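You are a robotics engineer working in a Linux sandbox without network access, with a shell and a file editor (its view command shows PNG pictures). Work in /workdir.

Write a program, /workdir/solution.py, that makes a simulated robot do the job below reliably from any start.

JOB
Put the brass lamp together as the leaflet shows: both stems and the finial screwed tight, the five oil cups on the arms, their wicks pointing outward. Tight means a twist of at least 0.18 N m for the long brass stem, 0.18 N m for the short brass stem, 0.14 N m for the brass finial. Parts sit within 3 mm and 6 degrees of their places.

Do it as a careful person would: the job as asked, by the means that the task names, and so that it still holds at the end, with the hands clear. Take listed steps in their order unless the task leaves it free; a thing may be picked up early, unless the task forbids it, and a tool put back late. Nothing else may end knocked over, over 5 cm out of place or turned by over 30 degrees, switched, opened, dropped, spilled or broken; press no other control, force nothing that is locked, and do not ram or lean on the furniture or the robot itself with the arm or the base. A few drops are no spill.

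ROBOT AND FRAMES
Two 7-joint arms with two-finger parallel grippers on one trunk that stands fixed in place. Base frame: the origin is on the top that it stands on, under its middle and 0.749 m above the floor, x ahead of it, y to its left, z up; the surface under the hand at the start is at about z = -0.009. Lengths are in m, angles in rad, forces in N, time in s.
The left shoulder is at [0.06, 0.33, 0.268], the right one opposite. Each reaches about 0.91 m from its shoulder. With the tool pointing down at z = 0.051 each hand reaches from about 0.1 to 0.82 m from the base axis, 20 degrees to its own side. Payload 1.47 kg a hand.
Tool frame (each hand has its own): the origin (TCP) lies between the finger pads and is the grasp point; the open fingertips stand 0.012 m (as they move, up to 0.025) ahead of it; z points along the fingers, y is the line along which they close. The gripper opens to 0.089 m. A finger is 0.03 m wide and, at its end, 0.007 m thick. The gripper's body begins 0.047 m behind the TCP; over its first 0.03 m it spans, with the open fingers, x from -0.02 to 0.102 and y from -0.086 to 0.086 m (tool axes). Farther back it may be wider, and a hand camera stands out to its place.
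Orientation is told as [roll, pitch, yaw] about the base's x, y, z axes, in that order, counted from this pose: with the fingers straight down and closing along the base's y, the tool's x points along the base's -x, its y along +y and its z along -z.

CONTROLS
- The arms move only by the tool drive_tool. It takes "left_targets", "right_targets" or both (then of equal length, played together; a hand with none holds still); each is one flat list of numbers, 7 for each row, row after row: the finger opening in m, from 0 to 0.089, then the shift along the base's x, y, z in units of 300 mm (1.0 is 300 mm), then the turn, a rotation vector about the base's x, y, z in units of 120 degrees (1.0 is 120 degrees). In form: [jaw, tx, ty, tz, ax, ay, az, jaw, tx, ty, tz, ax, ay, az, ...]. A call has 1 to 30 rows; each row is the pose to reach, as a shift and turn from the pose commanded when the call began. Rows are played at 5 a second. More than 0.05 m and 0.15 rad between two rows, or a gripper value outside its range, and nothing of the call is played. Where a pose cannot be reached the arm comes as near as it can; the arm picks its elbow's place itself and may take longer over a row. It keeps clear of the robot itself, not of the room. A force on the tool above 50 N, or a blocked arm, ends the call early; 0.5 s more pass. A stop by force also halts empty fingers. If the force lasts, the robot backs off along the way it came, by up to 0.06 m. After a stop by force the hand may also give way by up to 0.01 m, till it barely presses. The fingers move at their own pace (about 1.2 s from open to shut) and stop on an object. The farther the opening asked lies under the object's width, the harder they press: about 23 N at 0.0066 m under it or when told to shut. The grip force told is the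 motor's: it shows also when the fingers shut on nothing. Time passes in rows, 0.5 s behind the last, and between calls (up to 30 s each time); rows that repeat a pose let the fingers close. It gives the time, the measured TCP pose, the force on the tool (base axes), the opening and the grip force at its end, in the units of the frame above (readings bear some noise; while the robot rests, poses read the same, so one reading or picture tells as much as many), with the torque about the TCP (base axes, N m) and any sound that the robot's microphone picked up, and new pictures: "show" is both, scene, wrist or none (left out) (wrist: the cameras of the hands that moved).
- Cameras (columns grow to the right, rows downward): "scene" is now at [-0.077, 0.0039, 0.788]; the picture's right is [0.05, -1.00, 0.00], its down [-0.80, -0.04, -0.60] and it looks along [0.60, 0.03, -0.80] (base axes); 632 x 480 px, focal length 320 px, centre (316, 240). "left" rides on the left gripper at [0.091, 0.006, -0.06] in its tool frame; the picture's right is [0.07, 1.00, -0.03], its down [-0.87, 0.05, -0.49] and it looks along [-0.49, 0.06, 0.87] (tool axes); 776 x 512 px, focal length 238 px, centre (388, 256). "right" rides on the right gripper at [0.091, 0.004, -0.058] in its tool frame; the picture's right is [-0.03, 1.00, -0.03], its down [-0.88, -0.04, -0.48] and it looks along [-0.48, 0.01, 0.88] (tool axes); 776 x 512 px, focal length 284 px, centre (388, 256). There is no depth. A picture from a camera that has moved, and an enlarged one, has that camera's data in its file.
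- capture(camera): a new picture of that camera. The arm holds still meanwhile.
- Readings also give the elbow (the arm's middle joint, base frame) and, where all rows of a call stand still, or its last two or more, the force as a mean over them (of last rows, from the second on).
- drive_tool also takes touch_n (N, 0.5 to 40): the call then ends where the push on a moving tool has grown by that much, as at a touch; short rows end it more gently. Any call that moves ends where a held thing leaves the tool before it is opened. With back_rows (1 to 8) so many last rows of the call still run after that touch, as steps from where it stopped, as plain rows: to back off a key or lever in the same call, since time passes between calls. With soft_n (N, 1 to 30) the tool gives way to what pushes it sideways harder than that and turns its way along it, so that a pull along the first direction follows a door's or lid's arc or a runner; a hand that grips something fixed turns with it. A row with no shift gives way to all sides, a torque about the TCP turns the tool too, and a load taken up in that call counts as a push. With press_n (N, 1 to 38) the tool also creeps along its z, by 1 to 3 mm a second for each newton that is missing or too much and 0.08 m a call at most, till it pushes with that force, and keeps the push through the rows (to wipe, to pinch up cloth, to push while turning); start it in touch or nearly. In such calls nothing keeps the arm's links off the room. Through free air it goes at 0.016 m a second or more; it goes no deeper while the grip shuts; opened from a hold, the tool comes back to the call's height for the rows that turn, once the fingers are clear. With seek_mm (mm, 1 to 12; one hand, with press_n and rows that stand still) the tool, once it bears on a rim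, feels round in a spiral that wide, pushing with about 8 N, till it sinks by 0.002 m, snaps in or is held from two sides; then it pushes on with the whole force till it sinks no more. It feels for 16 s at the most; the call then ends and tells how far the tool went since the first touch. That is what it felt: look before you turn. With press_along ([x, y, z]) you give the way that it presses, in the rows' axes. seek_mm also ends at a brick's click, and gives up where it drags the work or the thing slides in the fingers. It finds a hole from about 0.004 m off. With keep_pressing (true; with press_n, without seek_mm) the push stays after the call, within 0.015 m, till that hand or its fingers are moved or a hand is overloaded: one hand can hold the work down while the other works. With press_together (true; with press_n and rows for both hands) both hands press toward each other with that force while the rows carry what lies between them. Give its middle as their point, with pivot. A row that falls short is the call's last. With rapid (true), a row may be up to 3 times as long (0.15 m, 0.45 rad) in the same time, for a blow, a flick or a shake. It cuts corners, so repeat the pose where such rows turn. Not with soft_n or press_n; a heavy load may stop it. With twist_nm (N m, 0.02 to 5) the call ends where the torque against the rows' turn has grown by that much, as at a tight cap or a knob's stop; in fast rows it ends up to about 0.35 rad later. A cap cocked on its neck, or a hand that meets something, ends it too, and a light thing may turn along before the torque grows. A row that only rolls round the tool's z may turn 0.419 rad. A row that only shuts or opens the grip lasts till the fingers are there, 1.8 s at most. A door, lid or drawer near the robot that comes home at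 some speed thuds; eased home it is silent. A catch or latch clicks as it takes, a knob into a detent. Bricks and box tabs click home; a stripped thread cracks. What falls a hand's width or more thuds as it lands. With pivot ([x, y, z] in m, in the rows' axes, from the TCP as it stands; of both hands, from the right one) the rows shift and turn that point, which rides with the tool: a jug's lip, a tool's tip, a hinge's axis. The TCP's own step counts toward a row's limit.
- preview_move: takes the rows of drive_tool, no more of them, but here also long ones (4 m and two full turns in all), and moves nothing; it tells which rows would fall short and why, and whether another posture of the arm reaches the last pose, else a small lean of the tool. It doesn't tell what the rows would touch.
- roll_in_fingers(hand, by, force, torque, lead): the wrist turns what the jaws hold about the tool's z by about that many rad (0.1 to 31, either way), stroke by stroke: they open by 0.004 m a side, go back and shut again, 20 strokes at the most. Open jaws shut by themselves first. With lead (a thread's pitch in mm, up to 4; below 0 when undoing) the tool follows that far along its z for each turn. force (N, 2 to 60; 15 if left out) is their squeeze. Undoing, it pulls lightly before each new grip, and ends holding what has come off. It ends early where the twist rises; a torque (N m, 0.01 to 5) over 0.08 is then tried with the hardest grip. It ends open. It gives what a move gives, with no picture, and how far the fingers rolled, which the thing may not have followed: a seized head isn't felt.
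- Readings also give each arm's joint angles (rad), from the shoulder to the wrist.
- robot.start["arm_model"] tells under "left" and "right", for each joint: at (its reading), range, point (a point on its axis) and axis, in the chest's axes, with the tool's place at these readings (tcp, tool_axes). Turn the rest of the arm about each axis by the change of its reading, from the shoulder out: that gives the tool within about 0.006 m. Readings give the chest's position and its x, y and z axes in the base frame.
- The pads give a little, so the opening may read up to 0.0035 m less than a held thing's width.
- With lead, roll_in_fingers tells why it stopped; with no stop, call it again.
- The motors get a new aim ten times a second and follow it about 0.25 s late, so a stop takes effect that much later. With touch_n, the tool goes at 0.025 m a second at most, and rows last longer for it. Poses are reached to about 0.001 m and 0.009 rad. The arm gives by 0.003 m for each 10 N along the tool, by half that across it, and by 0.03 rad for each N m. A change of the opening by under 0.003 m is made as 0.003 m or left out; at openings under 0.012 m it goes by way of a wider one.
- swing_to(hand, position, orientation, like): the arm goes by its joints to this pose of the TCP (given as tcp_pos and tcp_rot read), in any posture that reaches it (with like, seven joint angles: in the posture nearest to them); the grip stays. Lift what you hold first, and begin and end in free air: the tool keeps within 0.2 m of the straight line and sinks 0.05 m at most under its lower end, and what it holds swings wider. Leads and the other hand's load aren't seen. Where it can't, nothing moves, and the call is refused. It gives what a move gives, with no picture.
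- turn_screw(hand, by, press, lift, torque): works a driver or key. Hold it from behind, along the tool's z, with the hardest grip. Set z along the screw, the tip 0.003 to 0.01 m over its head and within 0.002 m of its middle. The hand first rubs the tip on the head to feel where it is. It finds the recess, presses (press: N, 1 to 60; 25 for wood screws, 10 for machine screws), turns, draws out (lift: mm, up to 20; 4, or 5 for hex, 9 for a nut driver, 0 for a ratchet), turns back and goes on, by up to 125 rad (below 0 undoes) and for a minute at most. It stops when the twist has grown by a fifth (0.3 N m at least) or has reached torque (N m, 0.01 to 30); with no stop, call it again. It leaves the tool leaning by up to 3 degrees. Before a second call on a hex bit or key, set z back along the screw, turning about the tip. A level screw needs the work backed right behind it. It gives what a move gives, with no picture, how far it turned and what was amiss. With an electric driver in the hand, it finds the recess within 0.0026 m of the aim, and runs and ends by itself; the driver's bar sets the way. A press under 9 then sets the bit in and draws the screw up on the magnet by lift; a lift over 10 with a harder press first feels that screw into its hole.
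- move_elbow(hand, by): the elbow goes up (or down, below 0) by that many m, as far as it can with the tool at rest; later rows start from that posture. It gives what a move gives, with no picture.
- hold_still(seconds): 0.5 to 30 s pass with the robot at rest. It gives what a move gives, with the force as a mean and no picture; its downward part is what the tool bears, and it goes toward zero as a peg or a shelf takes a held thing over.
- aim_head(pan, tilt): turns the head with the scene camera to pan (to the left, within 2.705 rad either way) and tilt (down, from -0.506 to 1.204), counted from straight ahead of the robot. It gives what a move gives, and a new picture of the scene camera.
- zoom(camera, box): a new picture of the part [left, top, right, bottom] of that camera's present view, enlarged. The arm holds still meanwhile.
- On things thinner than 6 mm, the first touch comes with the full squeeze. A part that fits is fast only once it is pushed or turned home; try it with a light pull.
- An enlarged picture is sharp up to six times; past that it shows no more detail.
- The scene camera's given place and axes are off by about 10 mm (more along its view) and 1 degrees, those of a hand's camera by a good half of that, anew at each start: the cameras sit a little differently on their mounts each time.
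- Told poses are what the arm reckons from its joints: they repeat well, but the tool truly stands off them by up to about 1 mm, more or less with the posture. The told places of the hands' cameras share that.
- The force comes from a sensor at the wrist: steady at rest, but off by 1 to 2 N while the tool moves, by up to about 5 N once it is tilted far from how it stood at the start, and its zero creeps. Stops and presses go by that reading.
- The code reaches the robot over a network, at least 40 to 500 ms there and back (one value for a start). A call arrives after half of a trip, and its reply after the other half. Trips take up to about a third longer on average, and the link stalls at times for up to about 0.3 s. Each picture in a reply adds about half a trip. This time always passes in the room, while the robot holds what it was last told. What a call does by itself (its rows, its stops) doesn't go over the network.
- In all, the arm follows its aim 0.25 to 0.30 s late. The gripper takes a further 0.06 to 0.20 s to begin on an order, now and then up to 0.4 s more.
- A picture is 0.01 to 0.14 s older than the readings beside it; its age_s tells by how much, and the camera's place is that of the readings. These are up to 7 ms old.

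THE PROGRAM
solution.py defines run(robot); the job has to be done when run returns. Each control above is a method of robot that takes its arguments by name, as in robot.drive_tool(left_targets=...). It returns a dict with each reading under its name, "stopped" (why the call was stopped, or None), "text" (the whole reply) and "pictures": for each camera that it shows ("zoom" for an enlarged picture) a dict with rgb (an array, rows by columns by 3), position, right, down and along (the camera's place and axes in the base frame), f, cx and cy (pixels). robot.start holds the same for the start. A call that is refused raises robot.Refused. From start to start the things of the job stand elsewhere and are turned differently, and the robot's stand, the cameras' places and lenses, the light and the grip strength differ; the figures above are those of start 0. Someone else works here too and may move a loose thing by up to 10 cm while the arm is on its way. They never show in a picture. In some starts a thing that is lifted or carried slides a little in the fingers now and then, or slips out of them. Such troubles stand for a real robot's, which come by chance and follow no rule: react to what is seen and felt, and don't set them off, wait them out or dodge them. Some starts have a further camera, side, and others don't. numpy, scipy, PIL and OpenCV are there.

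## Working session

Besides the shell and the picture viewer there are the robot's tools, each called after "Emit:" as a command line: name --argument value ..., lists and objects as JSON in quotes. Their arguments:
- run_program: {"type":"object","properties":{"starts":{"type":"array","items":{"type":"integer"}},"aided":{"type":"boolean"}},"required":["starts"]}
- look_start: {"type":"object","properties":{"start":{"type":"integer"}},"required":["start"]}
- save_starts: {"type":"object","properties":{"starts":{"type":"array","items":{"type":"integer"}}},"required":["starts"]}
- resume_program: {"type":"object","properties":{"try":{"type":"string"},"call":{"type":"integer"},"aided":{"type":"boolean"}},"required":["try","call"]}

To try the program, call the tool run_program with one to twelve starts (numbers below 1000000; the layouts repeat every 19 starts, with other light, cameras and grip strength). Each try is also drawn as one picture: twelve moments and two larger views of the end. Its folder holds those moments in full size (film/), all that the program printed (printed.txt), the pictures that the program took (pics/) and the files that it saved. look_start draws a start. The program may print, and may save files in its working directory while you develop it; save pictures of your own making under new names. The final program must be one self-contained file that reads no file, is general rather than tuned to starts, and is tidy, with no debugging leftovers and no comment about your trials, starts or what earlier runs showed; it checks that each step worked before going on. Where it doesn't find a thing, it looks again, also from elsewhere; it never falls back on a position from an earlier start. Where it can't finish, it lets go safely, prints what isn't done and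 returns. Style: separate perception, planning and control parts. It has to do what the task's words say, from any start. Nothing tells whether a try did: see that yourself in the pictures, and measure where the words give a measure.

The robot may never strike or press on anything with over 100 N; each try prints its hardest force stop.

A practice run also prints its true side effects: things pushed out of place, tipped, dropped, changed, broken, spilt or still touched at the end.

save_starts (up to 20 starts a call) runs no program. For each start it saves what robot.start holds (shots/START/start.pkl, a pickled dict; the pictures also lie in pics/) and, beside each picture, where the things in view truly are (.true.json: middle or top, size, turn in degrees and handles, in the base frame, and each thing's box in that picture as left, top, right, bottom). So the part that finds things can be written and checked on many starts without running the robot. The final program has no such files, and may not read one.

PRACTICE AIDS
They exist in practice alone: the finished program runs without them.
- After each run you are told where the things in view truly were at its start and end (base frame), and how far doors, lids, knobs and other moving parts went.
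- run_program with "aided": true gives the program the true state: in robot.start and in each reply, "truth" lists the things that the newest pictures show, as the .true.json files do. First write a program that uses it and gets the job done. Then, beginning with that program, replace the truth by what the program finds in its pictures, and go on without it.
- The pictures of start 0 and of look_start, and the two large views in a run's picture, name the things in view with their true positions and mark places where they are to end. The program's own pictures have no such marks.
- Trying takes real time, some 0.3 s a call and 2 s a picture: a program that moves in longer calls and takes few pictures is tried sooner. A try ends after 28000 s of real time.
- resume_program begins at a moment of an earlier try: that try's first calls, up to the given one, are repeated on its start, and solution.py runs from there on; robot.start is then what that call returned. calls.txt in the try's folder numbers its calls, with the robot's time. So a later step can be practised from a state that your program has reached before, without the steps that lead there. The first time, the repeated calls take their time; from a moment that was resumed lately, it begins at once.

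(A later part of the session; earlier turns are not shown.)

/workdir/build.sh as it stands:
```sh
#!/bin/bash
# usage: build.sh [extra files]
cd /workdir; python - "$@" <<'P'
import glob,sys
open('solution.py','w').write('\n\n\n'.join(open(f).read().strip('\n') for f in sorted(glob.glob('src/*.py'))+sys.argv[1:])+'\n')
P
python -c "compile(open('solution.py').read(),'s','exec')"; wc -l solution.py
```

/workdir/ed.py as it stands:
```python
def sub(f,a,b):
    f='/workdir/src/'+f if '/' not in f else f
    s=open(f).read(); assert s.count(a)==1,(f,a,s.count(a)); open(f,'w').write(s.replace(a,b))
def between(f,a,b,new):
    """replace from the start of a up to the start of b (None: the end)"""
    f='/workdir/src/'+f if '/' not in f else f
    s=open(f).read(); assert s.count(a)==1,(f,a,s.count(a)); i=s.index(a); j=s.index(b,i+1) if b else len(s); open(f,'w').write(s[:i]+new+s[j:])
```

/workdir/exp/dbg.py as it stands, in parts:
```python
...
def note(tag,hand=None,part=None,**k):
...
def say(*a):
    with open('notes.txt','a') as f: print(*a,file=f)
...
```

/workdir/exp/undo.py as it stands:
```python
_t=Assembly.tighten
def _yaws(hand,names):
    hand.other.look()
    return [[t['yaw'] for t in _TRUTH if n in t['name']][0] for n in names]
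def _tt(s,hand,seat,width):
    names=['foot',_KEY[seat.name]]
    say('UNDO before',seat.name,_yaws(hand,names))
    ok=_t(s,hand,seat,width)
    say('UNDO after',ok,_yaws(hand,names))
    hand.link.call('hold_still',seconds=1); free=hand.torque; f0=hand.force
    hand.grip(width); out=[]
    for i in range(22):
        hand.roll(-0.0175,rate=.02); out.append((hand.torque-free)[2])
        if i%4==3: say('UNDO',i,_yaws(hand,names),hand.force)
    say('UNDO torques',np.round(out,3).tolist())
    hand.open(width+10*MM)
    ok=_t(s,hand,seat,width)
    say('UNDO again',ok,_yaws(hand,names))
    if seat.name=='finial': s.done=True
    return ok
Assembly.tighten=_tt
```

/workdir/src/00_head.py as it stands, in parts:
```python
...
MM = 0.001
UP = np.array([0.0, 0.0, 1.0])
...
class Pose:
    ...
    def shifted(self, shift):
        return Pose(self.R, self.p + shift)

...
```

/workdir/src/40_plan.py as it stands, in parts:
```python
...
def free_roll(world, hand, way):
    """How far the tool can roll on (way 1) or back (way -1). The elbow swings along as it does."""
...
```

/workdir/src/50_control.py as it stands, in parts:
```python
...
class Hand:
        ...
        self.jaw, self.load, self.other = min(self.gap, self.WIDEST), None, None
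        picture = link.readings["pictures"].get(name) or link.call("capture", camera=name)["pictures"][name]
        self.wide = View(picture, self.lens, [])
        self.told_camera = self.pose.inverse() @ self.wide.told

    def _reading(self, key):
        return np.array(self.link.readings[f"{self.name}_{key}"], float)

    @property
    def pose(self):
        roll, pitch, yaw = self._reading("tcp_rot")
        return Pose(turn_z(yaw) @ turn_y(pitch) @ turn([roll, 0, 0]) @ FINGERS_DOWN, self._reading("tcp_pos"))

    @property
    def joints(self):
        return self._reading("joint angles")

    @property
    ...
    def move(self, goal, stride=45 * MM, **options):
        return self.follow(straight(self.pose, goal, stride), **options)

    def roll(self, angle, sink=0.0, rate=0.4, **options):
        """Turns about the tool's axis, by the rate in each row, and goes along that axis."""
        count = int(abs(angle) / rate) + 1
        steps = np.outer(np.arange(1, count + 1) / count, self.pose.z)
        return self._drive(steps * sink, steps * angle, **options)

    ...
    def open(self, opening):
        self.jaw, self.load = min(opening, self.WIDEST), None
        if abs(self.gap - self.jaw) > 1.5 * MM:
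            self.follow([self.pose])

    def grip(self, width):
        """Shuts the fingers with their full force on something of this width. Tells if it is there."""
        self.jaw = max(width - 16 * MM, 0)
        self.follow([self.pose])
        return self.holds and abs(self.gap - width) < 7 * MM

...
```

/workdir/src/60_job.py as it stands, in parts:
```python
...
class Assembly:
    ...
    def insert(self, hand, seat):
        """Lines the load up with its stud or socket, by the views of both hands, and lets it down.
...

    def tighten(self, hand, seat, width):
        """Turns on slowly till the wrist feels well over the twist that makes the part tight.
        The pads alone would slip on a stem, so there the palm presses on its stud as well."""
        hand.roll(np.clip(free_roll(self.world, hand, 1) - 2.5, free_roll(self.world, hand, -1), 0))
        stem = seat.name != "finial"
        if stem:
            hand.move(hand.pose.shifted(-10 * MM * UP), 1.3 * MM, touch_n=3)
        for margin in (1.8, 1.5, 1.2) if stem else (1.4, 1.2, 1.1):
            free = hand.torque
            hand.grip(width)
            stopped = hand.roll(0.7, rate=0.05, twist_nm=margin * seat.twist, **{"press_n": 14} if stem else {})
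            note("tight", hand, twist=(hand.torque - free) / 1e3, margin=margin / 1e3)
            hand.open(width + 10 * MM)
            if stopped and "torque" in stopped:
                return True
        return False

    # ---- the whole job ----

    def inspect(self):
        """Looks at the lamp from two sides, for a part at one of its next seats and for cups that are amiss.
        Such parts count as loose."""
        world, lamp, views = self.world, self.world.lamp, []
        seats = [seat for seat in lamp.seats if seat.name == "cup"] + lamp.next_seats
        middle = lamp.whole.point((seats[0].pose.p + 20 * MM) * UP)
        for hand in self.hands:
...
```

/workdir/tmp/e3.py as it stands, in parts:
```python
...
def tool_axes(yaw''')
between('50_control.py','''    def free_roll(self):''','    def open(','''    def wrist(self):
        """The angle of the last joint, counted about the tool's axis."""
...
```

Emit:
run_program --starts '[0,9]' --aided true

```text
start 0: the program ran to its end; ended at 772 s after 416 calls; force stops 0; side effects: none; picture: runs/026_start0/film.png
truly, at the start (base frame, m): brass lamp foot middle [0.546, 0.081, 0.026], turned -154.0 degrees; brass drip dish middle [0.568, -0.218, 0.004], turned 85.0 degrees; brass collar middle [0.693, -0.181, 0.001], turned -13.0 degrees; brass arm wheel middle [0.599, 0.385, 0.003], turned 79.0 degrees; brass oil cup middle [0.675, 0.24, 0.013], turned -97.0 degrees; brass oil cup middle [0.627, 0.28, 0.013], turned -93.0 degrees; brass oil cup middle [0.572, 0.253, 0.013], turned -97.0 degrees; brass oil cup middle [0.524, 0.293, 0.013], turned -97.0 degrees; brass oil cup middle [0.4, 0.264, -0.002], turned 86.0 degrees; long brass stem middle [0.472, -0.063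, 0.006], turned -19.0 degrees; short brass stem middle [0.532, -0.121, 0.007], turned -167.0 degrees; brass finial middle [0.69, -0.064, 0.007], turned -17.0 degrees; red cup tray middle [0.583, 0.343, 0.0], turned 83.0 degrees; brass lamp leaflet middle [0.254, 0.036, 0.123], turned 89.0 degrees; red stem tray middle [0.608, -0.189, -0.002], turned 108.0 degrees; teal t-shirt middle [0.279, 0.585, 0.023], its own corners (two of the hem, then the upper outer ends) [[0.268, 0.664, -0.008], [0.283, 0.593, -0.008], [0.185, 0.528, -0.008], [0.351, 0.646, -0.008]], the middle of its top edge [0.264, 0.5, -0.004], 20% lying open
truly, at the end (base frame, m): brass lamp foot middle [0.547, 0.084, 0.026], turned -164.0 degrees; brass drip dish middle [0.547, 0.085, 0.04], turned 75.0 degrees; brass collar middle [0.547, 0.084, 0.115], turned -18.0 degrees; brass arm wheel middle [0.543, 0.088, 0.173], turned 53.0 degrees; brass oil cup middle [0.675, 0.24, 0.013], turned -97.0 degrees; brass oil cup middle [0.627, 0.28, 0.013], turned -93.0 degrees; brass oil cup middle [0.572, 0.253, 0.013], turned -97.0 degrees; brass oil cup middle [0.524, 0.293, 0.013], turned -97.0 degrees; brass oil cup middle [0.4, 0.264, -0.002], turned 86.0 degrees; long brass stem middle [0.547, 0.084, 0.091], turned 84.0 degrees; short brass stem middle [0.547, 0.084, 0.157], turned 74.0 degrees; brass finial middle [0.547, 0.084, 0.209], turned -146.0 degrees; red cup tray middle [0.583, 0.343, 0.0], turned 83.0 degrees; red stem tray middle [0.608, -0.189, -0.002], turned 108.0 degrees; teal t-shirt middle [0.279, 0.585, 0.023], its own corners (two of the hem, then the upper outer ends) [[0.268, 0.664, -0.008], [0.283, 0.593, -0.008], [0.185, 0.528, -0.008], [0.351, 0.646, -0.008]], the middle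 of its top edge [0.264, 0.5, -0.004], 20% lying open
The lamp is put together.

start 9: the program ran to its end; ended at 665 s after 468 calls; force stops 0; side effects: none; picture: runs/026_start9/film.png
truly, at the start (base frame, m): brass lamp foot middle [0.623, -0.008, 0.029], turned 91.0 degrees; brass drip dish middle [0.501, -0.355, 0.008], turned 21.0 degrees; brass collar middle [0.653, -0.332, 0.005], turned -120.0 degrees; brass arm wheel middle [0.631, 0.298, 0.007], turned -131.0 degrees; brass oil cup middle [0.693, 0.152, 0.016], turned -104.0 degrees; brass oil cup middle [0.65, 0.197, 0.016], turned -104.0 degrees; brass oil cup middle [0.592, 0.176, 0.016], turned -104.0 degrees; brass oil cup middle [0.549, 0.222, 0.016], turned -104.0 degrees; brass oil cup middle [0.465, 0.253, 0.004], turned 8.0 degrees; long brass stem middle [0.615, -0.127, 0.009], turned 68.0 degrees; short brass stem middle [0.588, -0.206, 0.011], turned 13.0 degrees; brass finial middle [0.465, -0.103, 0.006], turned -51.0 degrees; brass lamp leaflet middle [0.245, 0.055, 0.127], turned 96.0 degrees; red stem tray middle [0.565, -0.303, 0.001], turned 90.0 degrees; red cup tray middle [0.613, 0.265, 0.004], turned 76.0 degrees; teal t-shirt middle [0.326, 0.554, 0.026], its own corners (two of the hem, then the upper outer ends) [[0.322, 0.633, -0.004], [0.33, 0.561, -0.004], [0.226, 0.506, -0.005], [0.403, 0.607, -0.005]], the middle of its top edge [0.301, 0.47, -0.001], 20% lying open
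truly, at the end (base frame, m): brass lamp foot middle [0.614, 0.012, 0.029], turned 96.0 degrees; brass drip dish middle [0.613, 0.012, 0.044], turned -20.0 degrees; brass collar middle [0.614, 0.012, 0.118], turned -71.0 degrees; brass arm wheel middle [0.616, 0.006, 0.177], turned -163.0 degrees; brass oil cup middle [0.693, 0.152, 0.016], turned -104.0 degrees; brass oil cup middle [0.65, 0.197, 0.016], turned -104.0 degrees; brass oil cup middle [0.592, 0.176, 0.016], turned -104.0 degrees; brass oil cup middle [0.549, 0.222, 0.016], turned -104.0 degrees; brass oil cup middle [0.465, 0.253, 0.004], turned 8.0 degrees; long brass stem middle [0.614, 0.012, 0.095], turned -139.0 degrees; short brass stem middle [0.614, 0.012, 0.161], turned 6.0 degrees; brass finial middle [0.614, 0.012, 0.213], turned 109.0 degrees; red stem tray middle [0.565, -0.303, 0.001], turned 90.0 degrees; red cup tray middle [0.613, 0.265, 0.004], turned 76.0 degrees; teal t-shirt middle [0.326, 0.554, 0.026], its own corners (two of the hem, then the upper outer ends) [[0.322, 0.633, -0.004], [0.33, 0.561, -0.004], [0.226, 0.506, -0.005], [0.403, 0.607, -0.005]], the middle of its top edge [0.301, 0.47, -0.001], 20% lying open; brass lamp leaflet middle [0.245, 0.055, 0.127], turned 96.0 degrees
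The lamp is put together.
```

```bash
cd /workdir && for s in 0 9; do echo == $s; grep -E "UNDO| tight " runs/026_start$s/notes.txt | sed -E 's/ +/ /g; s/UNDO //' | cut -c1-200 | awk '/^[0-9]+ \[/{printf "%s %s %s; ",$1,$2,$3; next}{print}'; done
```

```text
== 0
before long stem [-157.0, 99.0]
 114 250 tight r p[547.7 83.7 86.1] F[-1.1 -1.1 2.5] g28.0/22 twist=[-0.34 0.49 -0.16] margin=1.8
after True [-159.0, 92.0]
3 [-158.0, 95.0]; 7 [-158.0, 99.0]; 11 [-158.0, 104.0]; 15 [-158.0, 108.0]; 19 [-158.0, 112.0]; torques [-0.3, -0.22, -0.24, -0.19, -0.18, -0.11, -0.09, -0.01, 0.03, -0.03, -0.03, 0.0, 0.02, 0.02, 0.02, 0.01, -0.01, 0.03, -0.02, -0.01, 0.01, 0.01]
 150 292 tight r p[549.4 84.8 86.1] F[-0.1 -0.1 0.3] g28.4/23 twist=[ 0.13 -0.17 -0.08] margin=1.8
again True [-160.0, 90.0]
before short stem [-161.0, 84.0]
 237 468 tight r p[548.8 84.7 146.2] F[-1.4 1.1 1.3] g26.0/23 twist=[-0.01 0. -0.11] margin=1.8
after True [-160.0, 76.0]
3 [-160.0, 80.0]; 7 [-160.0, 84.0]; 11 [-160.0, 88.0]; 15 [-160.0, 92.0]; 19 [-160.0, 96.0]; torques [-0.26, -0.23, -0.23, -0.19, -0.19, -0.17, -0.14, -0.11, -0.13, -0.1, -0.09, -0.07, -0.04, -0.04, -0.03, -0.01, -0.03, -0.03, 0.0, -0.03, -0.01, -0.03]
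 273 510 tight r p[549.2 85.7 146.3] F[-1. 0. 1.5] g26.0/22 twist=[-0.02 0.16 -0.14] margin=1.8
again True [-161.0, 75.0]
before finial [-164.0, -125.0]
 370 712 tight r p[546.2 85.3 208.3] F[-1.5 -1.3 0.5] g24.8/22 twist=[ 0.2 -0.04 -0.09] margin=1.4
after True [-164.0, -151.0]
3 [-164.0, -148.0]; 7 [-164.0, -144.0]; 11 [-164.0, -140.0]; 15 [-164.0, -136.0]; 19 [-164.0, -132.0]; torques [-0.18, -0.19, -0.19, -0.16, -0.15, -0.15, -0.12, -0.15, -0.1, -0.11, -0.11, -0.1, -0.08, -0.08, -0.06, -0.07, -0.06, -0.04, -0.04, -0.03, -0.02, 0.0]
 405 752 tight r p[546.9 85.2 208.7] F[-0.2 -0.5 0.4] g24.8/23 twist=[ 0.09 -0.01 -0.14] margin=1.4
again True [-164.0, -146.0]
== 9
before long stem [90.0, -144.0]
 128 221 tight r p[610.3 7.1 89.5] F[-0.5 -1.1 -0.1] g28.8/28 twist=[ 0.12 0.06 -0.17] margin=1.8
after True [88.0, -147.0]
3 [88.0, -147.0]; 7 [89.0, -146.0]; 11 [92.0, -143.0]; 15 [95.0, -139.0]; 19 [98.0, -136.0]; torques [-0.21, -0.22, -0.2, -0.24, -0.24, -0.24, -0.28, -0.28, -0.3, -0.28, -0.27, -0.22, -0.27, -0.23, -0.29, -0.27, -0.27, -0.26, -0.3, -0.26, -0.3, -0.27]
 164 249 tight r p[612.2 7.3 89.6] F[-0.6 -0.6 0. ] g28.4/28 twist=[-0.02 -0.1 -0.22] margin=1.8
again True [99.0, -135.0]
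before short stem [98.0, 28.0]
 254 391 tight r p[612.8 9.3 150.1] F[-0.6 -0.5 -0.2] g26.0/28 twist=[-0.04 0. -0.21] margin=1.8
after True [97.0, 10.0]
3 [97.0, 14.0]; 7 [97.0, 18.0]; 11 [97.0, 22.0]; 15 [97.0, 26.0]; 19 [97.0, 30.0]; torques [-0.19, -0.16, -0.14, -0.15, -0.11, -0.12, -0.11, -0.09, -0.06, -0.08, -0.04, -0.04, -0.02, -0.02, -0.03, -0.03, -0.01, -0.01, -0.02, -0.01, -0.02, -0.01]
 290 421 tight r p[614. 9.8 150.1] F[ 0.7 -0.4 -0.2] g26.0/28 twist=[ 0.03 0.1 -0.22] margin=1.8
again True [96.0, 7.0]
before finial [96.0, 110.0]
 420 618 tight l p[613.7 12.4 213.5] F[0.2 0.1 0.1] g25.2/28 twist=[0. 0.05 0. ] margin=1.4
after True [96.0, 106.0]
3 [96.0, 108.0]; 7 [96.0, 112.0]; 11 [96.0, 116.0]; 15 [96.0, 120.0]; 19 [96.0, 124.0]; torques [-0.06, -0.08, -0.14, -0.18, -0.14, -0.18, -0.13, -0.12, -0.13, -0.1, -0.09, -0.1, -0.08, -0.07, -0.07, -0.06, -0.06, -0.03, -0.03, -0.02, -0.02, -0.03]
 455 646 tight l p[613.5 12.1 213.4] F[ 0.4 0.2 -0.1] g24.8/28 twist=[ 0.03 0.01 -0.14] margin=1.4
again True [96.0, 109.0]
```

```bash
cd /workdir && cat > tmp/e41.py <<'P'
from ed import *
s=open('src/60_job.py').read()
a=s.index('    def tighten('); b=s.index('    # ---- the whole job')
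s=s[:a]+'''    def tighten(self, hand, seat, width):
        """Turns on in small steps till the resting wrist feels well over the twist that makes the part tight,
        and tells whether it did. The pads alone would slip on a stem, so there the palm presses on its stud too."""
        hand.roll(np.clip(free_roll(self.world, hand, 1) - 1.5, free_roll(self.world, hand, -1), 0))
        free, press, shares = hand.resting_torque(), {}, np.zeros(0)
        if seat.name != "finial":
            hand.move(hand.pose.shifted(-10 * MM * UP), 1.3 * MM, touch_n=3)
            press = {"press_n": 15, "keep_pressing": True}
        hand.grip(width)
        while len(shares) < 30 and (shares > 1.8).sum() < 2 and (shares > 1.2).sum() < 7:
            hand.roll(np.radians(2), **press)
            shares = np.append(shares, (hand.resting_torque() - free)[2] / seat.twist)
        note("tight", hand, twists=shares * seat.twist / 1e3)
        return (shares > 1.2).sum() >= 2

'''+s[b:]
open('src/60_job.py','w').write(s)
sub('50_control.py','''    @property
    def gap(self):''','''    def resting_torque(self):
        return self.torque

    @property
    def gap(self):''')
P
python tmp/e41.py; sed -i 's/hand.resting_torque()/hand.torque/' src/60_job.py; python - <<'P'
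import sys; sys.path.insert(0,'/workdir')
from ed import *
sub('50_control.py','''    def resting_torque(self):
        return self.torque

''','')
sub('exp/undo.py',"    say('UNDO after'","    hand.open(width+10*MM); hand.move(hand.pose.shifted(4*MM*UP*(seat.name!='finial')))\n    say('UNDO after'")
P
./build.sh exp/dbg.py exp/undo.py
```

```text
2310 solution.py
```

Emit:
run_program --starts '[0,9,14]' --aided true

```text
start 0: the program ran to its end; ended at 844 s after 503 calls; force stops 0; side effects: none; picture: runs/027_start0/film.png
truly, at the start (base frame, m): brass lamp foot middle [0.546, 0.081, 0.026], turned -154.0 degrees; brass drip dish middle [0.568, -0.218, 0.004], turned 85.0 degrees; brass collar middle [0.693, -0.181, 0.001], turned -13.0 degrees; brass arm wheel middle [0.599, 0.385, 0.003], turned 79.0 degrees; brass oil cup middle [0.675, 0.24, 0.013], turned -97.0 degrees; brass oil cup middle [0.627, 0.28, 0.013], turned -93.0 degrees; brass oil cup middle [0.572, 0.253, 0.013], turned -97.0 degrees; brass oil cup middle [0.524, 0.293, 0.013], turned -97.0 degrees; brass oil cup middle [0.4, 0.264, -0.002], turned 86.0 degrees; long brass stem middle [0.472, -0.063, 0.006], turned -19.0 degrees; short brass stem middle [0.532, -0.121, 0.007], turned -167.0 degrees; brass finial middle [0.69, -0.064, 0.007], turned -17.0 degrees; red cup tray middle [0.583, 0.343, 0.0], turned 83.0 degrees; brass lamp leaflet middle [0.254, 0.036, 0.123], turned 89.0 degrees; red stem tray middle [0.608, -0.189, -0.002], turned 108.0 degrees; teal t-shirt middle [0.279, 0.585, 0.023], its own corners (two of the hem, then the upper outer ends) [[0.268, 0.664, -0.008], [0.283, 0.593, -0.008], [0.185, 0.528, -0.008], [0.351, 0.646, -0.008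]], the middle of its top edge [0.264, 0.5, -0.004], 20% lying open
truly, at the end (base frame, m): brass lamp foot middle [0.548, 0.084, 0.026], turned 160.0 degrees; brass drip dish middle [0.548, 0.084, 0.04], turned 45.0 degrees; brass collar middle [0.548, 0.084, 0.115], turned -25.0 degrees; brass arm wheel middle [0.545, 0.088, 0.173], turned 46.0 degrees; brass oil cup middle [0.675, 0.24, 0.013], turned -97.0 degrees; brass oil cup middle [0.627, 0.28, 0.013], turned -93.0 degrees; brass oil cup middle [0.572, 0.253, 0.013], turned -97.0 degrees; brass oil cup middle [0.524, 0.293, 0.013], turned -97.0 degrees; brass oil cup middle [0.4, 0.264, -0.002], turned 86.0 degrees; long brass stem middle [0.548, 0.084, 0.091], turned 41.0 degrees; short brass stem middle [0.548, 0.084, 0.157], turned 64.0 degrees; brass finial middle [0.548, 0.084, 0.209], turned -153.0 degrees; red cup tray middle [0.583, 0.343, 0.0], turned 83.0 degrees; red stem tray middle [0.608, -0.189, -0.002], turned 108.0 degrees; teal t-shirt middle [0.279, 0.585, 0.023], its own corners (two of the hem, then the upper outer ends) [[0.268, 0.664, -0.008], [0.283, 0.593, -0.008], [0.185, 0.528, -0.008], [0.351, 0.646, -0.008]], the middle of its top edge [0.264, 0.5, -0.004], 20% lying open
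The lamp is put together.

start 9: the program ran to its end; ended at 699 s after 525 calls; force stops 0; side effects: none; picture: runs/027_start9/film.png
truly, at the start (base frame, m): brass lamp foot middle [0.623, -0.008, 0.029], turned 91.0 degrees; brass drip dish middle [0.501, -0.355, 0.008], turned 21.0 degrees; brass collar middle [0.653, -0.332, 0.005], turned -120.0 degrees; brass arm wheel middle [0.631, 0.298, 0.007], turned -131.0 degrees; brass oil cup middle [0.693, 0.152, 0.016], turned -104.0 degrees; brass oil cup middle [0.65, 0.197, 0.016], turned -104.0 degrees; brass oil cup middle [0.592, 0.176, 0.016], turned -104.0 degrees; brass oil cup middle [0.549, 0.222, 0.016], turned -104.0 degrees; brass oil cup middle [0.465, 0.253, 0.004], turned 8.0 degrees; long brass stem middle [0.615, -0.127, 0.009], turned 68.0 degrees; short brass stem middle [0.588, -0.206, 0.011], turned 13.0 degrees; brass finial middle [0.465, -0.103, 0.006], turned -51.0 degrees; brass lamp leaflet middle [0.245, 0.055, 0.127], turned 96.0 degrees; red stem tray middle [0.565, -0.303, 0.001], turned 90.0 degrees; red cup tray middle [0.613, 0.265, 0.004], turned 76.0 degrees; teal t-shirt middle [0.326, 0.554, 0.026], its own corners (two of the hem, then the upper outer ends) [[0.322, 0.633, -0.004], [0.33, 0.561, -0.004], [0.226, 0.506, -0.005], [0.403, 0.607, -0.005]], the middle of its top edge [0.301, 0.47, -0.001], 20% lying open
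truly, at the end (base frame, m): brass lamp foot middle [0.613, 0.009, 0.029], turned 61.0 degrees; brass drip dish middle [0.613, 0.01, 0.044], turned -74.0 degrees; brass collar middle [0.613, 0.009, 0.118], turned -33.0 degrees; brass arm wheel middle [0.614, 0.004, 0.177], turned -165.0 degrees; brass oil cup middle [0.693, 0.152, 0.016], turned -104.0 degrees; brass oil cup middle [0.65, 0.197, 0.016], turned -104.0 degrees; brass oil cup middle [0.592, 0.176, 0.016], turned -104.0 degrees; brass oil cup middle [0.549, 0.222, 0.016], turned -104.0 degrees; brass oil cup middle [0.465, 0.253, 0.004], turned 8.0 degrees; long brass stem middle [0.613, 0.009, 0.095], turned -179.0 degrees; short brass stem middle [0.613, 0.009, 0.161], turned 1.0 degrees; brass finial middle [0.613, 0.009, 0.213], turned 28.0 degrees; red stem tray middle [0.565, -0.303, 0.001], turned 90.0 degrees; red cup tray middle [0.613, 0.265, 0.004], turned 76.0 degrees; teal t-shirt middle [0.326, 0.554, 0.026], its own corners (two of the hem, then the upper outer ends) [[0.322, 0.633, -0.004], [0.33, 0.561, -0.004], [0.226, 0.506, -0.005], [0.403, 0.607, -0.005]], the middle of its top edge [0.301, 0.47, -0.001], 20% lying open; brass lamp leaflet middle [0.245, 0.055, 0.127], turned 96.0 degrees
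The lamp is put together.

start 14: the program ran to its end; ended at 789 s after 532 calls; force stops 0; side effects: none; picture: runs/027_start14/film.png
truly, at the start (base frame, m): brass lamp foot middle [0.634, 0.021, 0.036], turned 128.0 degrees; brass drip dish middle [0.524, -0.38, 0.012], turned -177.0 degrees; brass collar middle [0.654, -0.3, 0.009], turned -77.0 degrees; brass arm wheel middle [0.566, 0.343, 0.011], turned -175.0 degrees; brass oil cup middle [0.707, 0.217, 0.021], turned -85.0 degrees; brass oil cup middle [0.648, 0.249, 0.021], turned -85.0 degrees; brass oil cup middle [0.594, 0.208, 0.021], turned -85.0 degrees; brass oil cup middle [0.535, 0.24, 0.021], turned -85.0 degrees; brass oil cup middle [0.471, 0.339, 0.01], turned -17.0 degrees; long brass stem middle [0.644, -0.243, 0.018], turned 153.0 degrees; short brass stem middle [0.448, -0.138, 0.011], turned 166.0 degrees; brass finial middle [0.592, -0.299, 0.014], turned -121.0 degrees; brass lamp leaflet middle [0.26, 0.074, 0.13], turned 97.0 degrees; red cup tray middle [0.586, 0.307, 0.008], turned 95.0 degrees; red stem tray middle [0.56, -0.306, 0.005], turned 105.0 degrees; teal t-shirt middle [0.352, 0.553, 0.029], its own corners (two of the hem, then the upper outer ends) [[0.35, 0.632, -0.001], [0.356, 0.56, -0.001], [0.252, 0.508, -0.001], [0.431, 0.604, -0.001]], the middle of its top edge [0.326, 0.47, 0.003], 20% lying open
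truly, at the end (base frame, m): brass lamp foot middle [0.631, 0.033, 0.036], turned 134.0 degrees; brass drip dish middle [0.631, 0.033, 0.051], turned -173.0 degrees; brass collar middle [0.632, 0.033, 0.133], turned -95.0 degrees; brass arm wheel middle [0.628, 0.028, 0.197], turned 136.0 degrees; brass oil cup middle [0.707, 0.217, 0.021], turned -85.0 degrees; brass oil cup middle [0.648, 0.249, 0.021], turned -85.0 degrees; brass oil cup middle [0.594, 0.208, 0.021], turned -85.0 degrees; brass oil cup middle [0.535, 0.24, 0.021], turned -85.0 degrees; brass oil cup middle [0.471, 0.339, 0.01], turned -17.0 degrees; long brass stem middle [0.631, 0.033, 0.107], turned 89.0 degrees; short brass stem middle [0.631, 0.033, 0.179], turned 81.0 degrees; brass finial middle [0.631, 0.033, 0.235], turned 110.0 degrees; red stem tray middle [0.56, -0.306, 0.005], turned 105.0 degrees; red cup tray middle [0.586, 0.307, 0.008], turned 95.0 degrees; teal t-shirt middle [0.352, 0.553, 0.029], its own corners (two of the hem, then the upper outer ends) [[0.35, 0.632, -0.001], [0.356, 0.56, -0.001], [0.252, 0.508, -0.001], [0.431, 0.604, -0.001]], the middle of its top edge [0.326, 0.47, 0.003], 20% lying open; brass lamp leaflet middle [0.26, 0.074, 0.13], turned 97.0 degrees
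The lamp is put together.
```

```bash
cd /workdir && for s in 0 9 14; do echo == $s; grep -E "UNDO| tight |heard|SETBACK" runs/027_start$s/notes.txt | sed -E 's/ +/ /g; s/UNDO //' | cut -c1-230 | awk '/^[0-9]+ \[/{printf "%s %s %s; ",$1,$2,$3; next}{print}'; done
```

```text
== 0
before long stem [-157.0, 98.0]
 151 297 tight r p[549.8 84.9 86. ] F[ 0.6 0.6 14.3] g28.4/23 twists=[ 0.14 0.04 0.06 -0.05 0.02 0. 0.16 0.08 0.01 0.1 0.02 0.18 -0.08 0.13 0.22 -0.05 0.13 0.03 0.24 0.01 0.1 0.1 0.18 0.25 -0.07 0.19 0.2 -0.07 0.24 0.21]
after True [166.0, 50.0]
3 [167.0, 51.0]; 7 [167.0, 52.0]; 11 [167.0, 52.0]; 15 [167.0, 52.0]; 19 [167.0, 52.0]; torques [-0.17, -0.38, -0.31, -0.31, -0.25, -0.16, -0.36, -0.24, -0.27, -0.26, -0.25, -0.19, -0.27, -0.14, -0.18, -0.1, -0.26, -0.25, -0.24, -0.17, -0.24, -0.23]
 189 339 tight r p[546.1 84.1 85.9] F[-2.9 -2.9 11.8] g28.4/23 twists=[0.47 0.48]
again True [167.0, 52.0]
before short stem [167.0, 82.0]
 277 501 tight r p[550. 85.9 146.3] F[-4.8 -2.7 15.2] g26.5/23 twists=[0.13 0.09 0.25 0.3 0.32 0.32 0.35 0.27 0.31]
after True [165.0, 71.0]
3 [165.0, 72.0]; 7 [165.0, 73.0]; 11 [165.0, 74.0]; 15 [165.0, 75.0]; 19 [165.0, 75.0]; torques [-0.26, -0.23, -0.3, -0.26, -0.29, -0.3, -0.3, -0.24, -0.26, -0.27, -0.27, -0.24, -0.22, -0.23, -0.28, -0.2, -0.23, -0.24, -0.23, -0.24, -0.22, -0.2]
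 317 546 tight r p[549.5 85.3 146.3] F[-4.2 -2.9 15. ] g26.0/23 twists=[0.22 0.3 0.37 0.38]
again True [164.0, 72.0]
before finial [162.0, -126.0]
 435 761 tight r p[548.2 85.8 208.3] F[-0.6 -0.3 0.1] g25.2/23 twists=[0.04 0.07 0.08 0.1 0.14 0.13 0.09 0.1 0.08 0.04 0.06 0.06 0.09 0.1 0.14 0.16 0.18 0.19 0.21 0.2 0.23 0.2 0.23]
after True [161.0, -151.0]
3 [161.0, -150.0]; 7 [162.0, -148.0]; 11 [162.0, -144.0]; 15 [162.0, -140.0]; 19 [162.0, -136.0]; torques [-0.05, -0.06, -0.07, -0.13, -0.18, -0.18, -0.21, -0.15, -0.18, -0.19, -0.14, -0.13, -0.12, -0.13, -0.11, -0.11, -0.09, -0.09, -0.07, -0.08, -0.05, -0.05]
 493 826 tight r p[548.1 85.2 208.5] F[-1.6 0.2 2.2] g25.2/23 twists=[0.07 0.08 0.1 0.11 0.13 0.11 0.11 0.1 0.07 0.06 0.05 0.07 0.09 0.12 0.15 0.16 0.2 0.19 0.22 0.24 0.26 0.18 0.19]
again True [160.0, -153.0]
== 9
before long stem [88.0, -135.0]
 146 237 tight r p[614.2 7. 89.6] F[ 1.4 -2.1 16.1] g28.4/28 twists=[ 0.04 0.12 0.15 0.1 0.26 0.18 0.25 0.22 0.31 0.27 0.39 0.14 0.21 0.18 0.02 0.2 0.06 0.12 0.04 0.04 0.1 -0.02 0.12 -0.06 0.07 0.18 0.03 0.16 0.19 0.29]
after True [72.0, -168.0]
3 [72.0, -167.0]; 7 [74.0, -166.0]; 11 [76.0, -163.0]; 15 [78.0, -161.0]; 19 [79.0, -160.0]; torques [-0.26, -0.37, -0.38, -0.4, -0.36, -0.41, -0.37, -0.34, -0.28, -0.07, -0.02, -0.16, -0.14, -0.14, -0.17, -0.1, -0.18, -0.23, -0.21, -0.18, -0.06, -0.08]
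 199 278 tight r p[613.1 7.6 89.7] F[ 0. -1.5 15.7] g28.8/28 twists=[0.14 0.26 0. 0.09 0.12 0.13 0.38 0.15 0.18 0.13 0.26 0.27 0.28 0.3 0.16 0.21 0.46]
again True [66.0, -175.0]
before short stem [62.0, 28.0]
 310 429 tight r p[612.5 7.8 150.2] F[-4.6 -2.8 15.1] g26.0/28 twists=[-0.01 0.03 0.02 0.04 0.03 0.07 0.09 0.12 0.15 0.17 0.19 0.24 0.18 0.3 0.36 0.4 ]
after True [61.0, 2.0]
3 [61.0, 6.0]; 7 [61.0, 9.0]; 11 [61.0, 13.0]; 15 [61.0, 17.0]; 19 [61.0, 21.0]; torques [-0.25, -0.38, -0.39, -0.31, -0.34, -0.32, -0.2, -0.25, -0.23, -0.23, -0.21, -0.17, -0.18, -0.16, -0.16, -0.14, -0.13, -0.11, -0.1, -0.08, -0.09, -0.09]
 357 465 tight r p[613.1 7.9 150.2] F[-4.3 -2.7 15.7] g26.0/28 twists=[0.03 0.06 0.05 0.12 0.13 0.16 0.18 0.25 0.3 0.33 0.41]
again True [61.0, 4.0]
before finial [61.0, 34.0]
 473 655 tight l p[612.6 9.5 214.1] F[0.5 0.4 0.3] g24.8/28 twists=[0.23 0.25 0.23 0.25 0.28 0.32]
after True [61.0, 25.0]
3 [61.0, 25.0]; 7 [61.0, 28.0]; 11 [61.0, 32.0]; 15 [61.0, 36.0]; 19 [61.0, 40.0]; torques [-0.06, -0.06, -0.08, -0.17, -0.2, -0.21, -0.21, -0.22, -0.22, -0.23, -0.22, -0.22, -0.19, -0.22, -0.19, -0.18, -0.17, -0.22, -0.19, -0.15, -0.17, -0.16]
 516 688 tight l p[612.5 9.4 214.1] F[-0.1 0.1 0. ] g24.8/28 twists=[0.18 0.16 0.22 0.19 0.22 0.22 0.23 0.25]
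again True [61.0, 28.0]
== 14
before long stem [134.0, 91.0]
 138 258 tight r p[630.1 34.2 106.4] F[-4.3 -4.1 14.3] g31.2/24 twists=[0.25 0.24 0.36 0.33]
after True [133.0, 89.0]
3 [133.0, 92.0]; 7 [133.0, 97.0]; 11 [133.0, 101.0]; 15 [133.0, 105.0]; 19 [133.0, 109.0]; torques [-0.51, -0.53, -0.47, -0.44, -0.4, -0.35, -0.3, -0.24, -0.19, -0.14, -0.12, -0.1, -0.11, -0.11, -0.1, -0.1, -0.09, -0.11, -0.11, -0.11, -0.11, -0.11]
 185 300 tight r p[629.8 34.8 106.4] F[-1.4 -2. 14.8] g31.2/24 twists=[0.02 0.01 0.01 0.01 0.01 0.04 0.08 0.19 0.28 0.36 0.4 ]
again True [133.0, 92.0]
before short stem [134.0, 99.0]
 287 467 tight l p[630.5 33.2 172. ] F[-6.8 4.3 15.3] g28.3/24 twists=[0.16 0.19 0.24 0.3 0.33 0.37]
after True [134.0, 87.0]
3 [134.0, 88.0]; 7 [134.0, 89.0]; 11 [134.0, 93.0]; 15 [134.0, 97.0]; 19 [134.0, 102.0]; torques [-0.24, -0.21, -0.2, -0.21, -0.27, -0.28, -0.35, -0.32, -0.31, -0.25, -0.25, -0.22, -0.22, -0.18, -0.17, -0.16, -0.15, -0.11, -0.1, -0.09, -0.09, -0.08]
 332 508 tight l p[631.5 33.3 172. ] F[-6.3 3.5 14.6] g28.3/24 twists=[0.03 0.06 0.1 0.15 0.21 0.21 0.3 0.36 0.33]
again True [134.0, 87.0]
before finial [134.0, 143.0]
 471 726 tight l p[631.5 32.5 236.9] F[-1.5 0.9 -0.1] g27.1/24 twists=[0.08 0.1 0.12 0.13 0.15 0.14 0.16 0.18 0.21 0.19 0.22 0.22 0.23 0.21]
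after True [134.0, 117.0]
3 [134.0, 121.0]; 7 [134.0, 125.0]; 11 [134.0, 128.0]; 15 [134.0, 133.0]; 19 [134.0, 137.0]; torques [-0.2, -0.18, -0.16, -0.16, -0.14, -0.15, -0.12, -0.11, -0.1, -0.09, -0.07, -0.04, -0.04, -0.01, -0.02, -0.01, -0.02, -0.02, -0.02, -0.02, -0.02, -0.02]
 521 770 tight l p[631.4 32.5 236.7] F[-0.6 0.1 -0.3] g27.1/24 twists=[0.02 0.03 0.02 0.02 0.06 0.09 0.12 0.13 0.15 0.21 0.21 0.22 0.25 0.3 0.35]
again True [134.0, 110.0]
```

```bash
cd /workdir && sed -i 's/(shares > 1.2).sum() < 7/(shares > 1.2).sum() < 6/' src/60_job.py && cat dev.py | cut -c1-220
```

```text
import glob,sys,pickle,time
sys.path.insert(0,'/workdir')
from tools_truth import *
for _f in sorted(glob.glob('/workdir/src/*.py')): exec(compile(open(_f).read(),_f,'exec'))
np.set_printoptions(precision=4,suppress=True,linewidth=200)
def overlay(view,bodies,crop=None,size=400,camera=None,pad=1.15):
    """crop round the first body, outline points drawn"""
    camera=camera or view.camera
    if crop is False: M=np.array([[1.,0,0],[0,1,0]]); wh=tuple(view.size)
    else:
        P,rad=crop or (bodies[0].centre,bodies[0].radius*pad)
        c=view.pixels(P); k=size/2/(rad/view.pixel_size(P)); M=np.array([[k,0,size/2-k*c[0]],[0,k,size/2-k*c[1]]]); wh=(size,size)
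    im=cv2.warpAffine(view.rgb,M,wh,flags=cv2.INTER_CUBIC)
    for b in bodies:
        r=b.shape.outline(b.local(camera.p),max(view.pixel_size(b.centre)/M[0,0]*4,.3*MM)); P=b.point(r[:,:3]); ok=view.sees(P,[o for o in bodies if o is not b],camera)
        for (u,v),s in zip(view.pixels(P[ok],camera)@M[:,:2].T+M[:,2],r[ok,6]):
            if 0<=u<wh[0]-1 and 0<=v<wh[1]-1: im[int(v+.5),int(u+.5)]=(0,255,255) if s else (0,255,0)
    return im
def rectify(view,origin,ex,ey,xr,yr,k=3,grid=10,camera=None,gain=1):
    """picture on a plane; xr, yr in mm; k px per mm; y runs up"""
    X,Y=np.meshgrid(np.arange(xr[0],xr[1],1/k),np.arange(yr[1],yr[0],-1/k))
    P=origin+X[...,None]*MM*ex+Y[...,None]*MM*ey
    im=cv2.remap(view.rgb,view.pixels(P,camera).astype(np.float32),None,cv2.INTER_CUBIC)
    if gain!=1: im=(255*(im/255.)**(1/gain)).astype(np.uint8)
    for x in range(-(-xr[0]//grid)*grid,xr[1],grid):
        u=int(round((x-xr[0])*k)); im[::4,u]=(0,255,255); 
        if x%(2*grid)==0: cv2.putText(im,str(x),(u+1,10),0,.35,(255,0,255),1)
    for y in range(-(-yr[0]//grid)*grid+grid,yr[1],grid):
        v=int(round((yr[1]-y)*k)); im[v,::4]=(0,255,255); 
        if y%(2*grid)==0: cv2.putText(im,str(y),(1,v-1),0,.35,(255,0,255),1)
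    return im
SURVEYS={int(d.split('start')[1].split('/')[0]):d for d in sorted(glob.glob('/workdir/runs/01[46]_start*/data.pkl'))}
def survey(n):
    S=pickle.load(open(SURVEYS[n],'rb')); L={h:Lens() for h in HANDS}; views=[]; T=[]
    for s in S:
        a,b=Pose(s['pose'][1],s['pose'][0]),Pose(s['other'][1],s['other'][0])
        views.append(View(s['cam'],L[s['h']],[Body('hand',jaw_shape(.088),a),Body('hand',jaw_shape(.088),b),Body('hand',WRIST,b)]))
        for t in s['truth']:
            if not any(o['name']==t['name'] and norm(np.subtract(o['centre'],t['centre']))<.004 for o in T): T.append(t)
    return views,T

def tt(T,name): return [t for t in T if name in t['name']]
def rough(n):
    V,T=survey(n); w=World(); w.table,w.scale,M=pickle.load(open('/workdir/tmp/rough.pkl','rb'))[n]
    for v,(R,p,wood) in zip(V,M): v.lens.mount,v.lens.wood=Pose(R,p),wood
    return V,T,w
KEY={'foot':'foot','dish':'dish','collar':'collar','wheel':'wheel','cup':'oil cup','long stem':'long','short stem':'short','finial':'finial'}
def tcentre(b): return b.point([5.3*MM,0,15*MM]) if b.name=='cup' else b.centre
def compare(bodies,T):
    out=[]
    for b in bodies:
        c=tt(T,KEY[b.name])
        if not c: out.append(b.name+' ?'); continue
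        t=min(c,key=lambda t:norm(t['centre']-b.centre)); e=(tcentre(b)-t['centre'])*1e3
        if b.name=='wheel': e=min([(b.point(turn_z(a)@b.shape.centre)-t['centre'])*1e3 for a in circle(5)],key=norm)
        dt=np.degrees(b.pose.tilt)-t['tilt']
        out.append('%s %.1f/%.0f'%(b.name[:3],norm(e),dt)+(' !!%s'%e.round(1) if norm(e)>2.5 or abs(dt)>4 else ''))
    return ' '.join(out)
def dump_world(w):
    def kind(b): return len(b.shape.solids) if b.name=='tray' else b.shape.solids[0][0].profile/MM if b.name=='clutter' else None
    return w.table,w.scale,[[(b.name,kind(b),b.pose.R,b.pose.p,b.scale) for b in L] for L in (w.fixtures,w.loose)]
def load_world(d):
    if isinstance(d,int): d=pickle.load(open('/workdir/tmp/world%d.pkl'%d,'rb'))
    def shape(n,k): return Shape(TRAY,RACK if k==6 else PEGS) if n=='tray' else Shape(Lathe(*k)) if n=='clutter' else LEAFLET_STAND if n=='leaflet' else SHAPES[n]
    w=World(); w.table,w.scale=d[:2]
    w.fixtures,w.loose=[[Body(n,shape(n,k),Pose(R,p),s) for n,k,R,p,s in L] for L in d[2][:2]]
    return w
def fake_hands(n):
    import types
    link=Link(types.SimpleNamespace(start=start(n%57))); L,R=hands=[Hand(link,h) for h in HANDS]; L.other,R.other=R,L
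    return hands
def note(*a,**k): pass
def read_log(run):
    d=glob.glob('/workdir/runs/%s*'%run)[0] if not run.startswith('/') else run
    out={}
    with open(d+'/log.pkl','rb') as f:
        while 1:
            try: e=pickle.load(f); out[e['n']]=e
            except EOFError: break
    return out
def log_world(e):
    d=e['world']; w=load_world(d)
    if d[3]:
        R,p,seats,first=d[3][:4]; w.lamp=Lamp(Body('foot',SHAPES['foot'],Pose(p=first),w.scale)); w.lamp.pose=Pose(R,p); w.lamp.seats=[SEATS[i] for i in seats]
    return w
def log_hands(e):
    import types
    link=Link(types.SimpleNamespace(start=start(0))); L,R=H=[Hand(link,h) for h in HANDS]; L.other,R.other=R,L
    link.readings.update(e['readings'])
    for h,d in zip(H,e['hands']):
        h.arm=Arm(link.readings,h.name) if 'arm_model' in e['readings'] else h.arm
        h.jaw=d['jaw']; h.lens.mount=Pose(*d['mount']); h.lens.wood=d['wood']; h.told_camera=Pose(*d['told']); h.wide.f=d['f']
        h.load=d['load'] and Body(d['load'][0],SHAPES[d['load'][0]],Pose(*d['load'][1:]),e['world'][1])
    return H
def log_view(e):
    H=log_hands(e); h=H[HANDS.index(e['cam'])]; p=dict(e['pic']); p['rgb']=cv2.imdecode(p['rgb'],1)
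    return View(p,h.lens,[Body('hand',jaw_shape(round(x.gap,3)),x.pose) for x in (h,h.other)]+[Body('hand',WRIST,h.other.pose)])
def log_loads(e): return [h.load.at(h.pose@h.load.pose) for h in log_hands(e) if h.load]
def show_log(L,ns,cols=4,size=400):
    ims=[]; ns=[n for n in ns if n in L]
    for n in ns:
        e=L[n]; v=log_view(e); w=log_world(e); k=size/max(v.size)
        im=cv2.resize(v.rgb,None,fx=k,fy=k,interpolation=cv2.INTER_AREA); B=w.parts+log_loads(e)
        for b in B:
            if not v.holds(v.pixels(b.centre),-b.radius/abs(v.pixel_size(b.centre))): continue
            r=b.shape.outline(b.local(v.camera.p),max(abs(v.pixel_size(b.centre))/k*4,.3*MM)); P=b.point(r[:,:3]); ok=v.sees(P,[o for o in B if o is not b])
            for u,y in (v.pixels(P[ok])+.5)*k-.5: im[min(int(y+.5),im.shape[0]-1),min(int(u+.5),im.shape[1]-1)]=(0,255,255) if b in w.loose or b not in B[len(w.parts):] else (255,0,255)
        ims.append(im)
    sheet(ims,cols,(size,size*2//3),labels=['%d %s'%(n,L[n]['cam']) for n in ns])
def why(w,H,part,holds=None,seats=None):
    seats=seats or w.lamp.next_seats
    for h in H:
        ok={}; c=Counter()
        for g in grasps(part,holds or HOLDS[part.name]):
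            t=tightness(w,hand_points(g.opening,3*MM),[g.tool],[part])
            if t==np.inf: c['tight']+=1; continue
            if g.kind in ok and part.name!='cup': continue
            if pick_cost(w,h,g)==np.inf: c['pick']+=1; continue
            c['picked']+=1; ok[g.kind if part.name!='cup' else g]=plan_placing(w,h,part.at(g.pose.inverse()),g.width+.01,[part])[0]
        print(h.name,dict(c),'placeable',sum(v<np.inf for v in ok.values()),[(k[0].place[2],k[1],k[2]) for k in ok if isinstance(k,tuple)][:12])
def plan_view(w,centre,half=.15,size=500,extra=()):
    im=np.full((size,size,3),255,np.uint8); k=size/2/half
    P=[(b.skin(2*MM),(200,150,0) if b.shape.brass else (150,60,60)) for b in w.bodies if b.name!='leaflet']+[(p,(0,0,255)) for p in extra]
    A=np.vstack([np.c_[p,np.tile(c,(len(p),1))] for p,c in P]); A=A[np.argsort(A[:,2])]
    for x,y,z,*c in A:
        u,v=int(size/2-(y-centre[1])*k),int(size/2-(x-centre[0])*k)
        if 0<=u<size and 0<=v<size: im[v:v+3,u:u+3]=(np.array(c)*min(1.25,.5+(z-w.table)*25)).clip(0,255)
    return im
```

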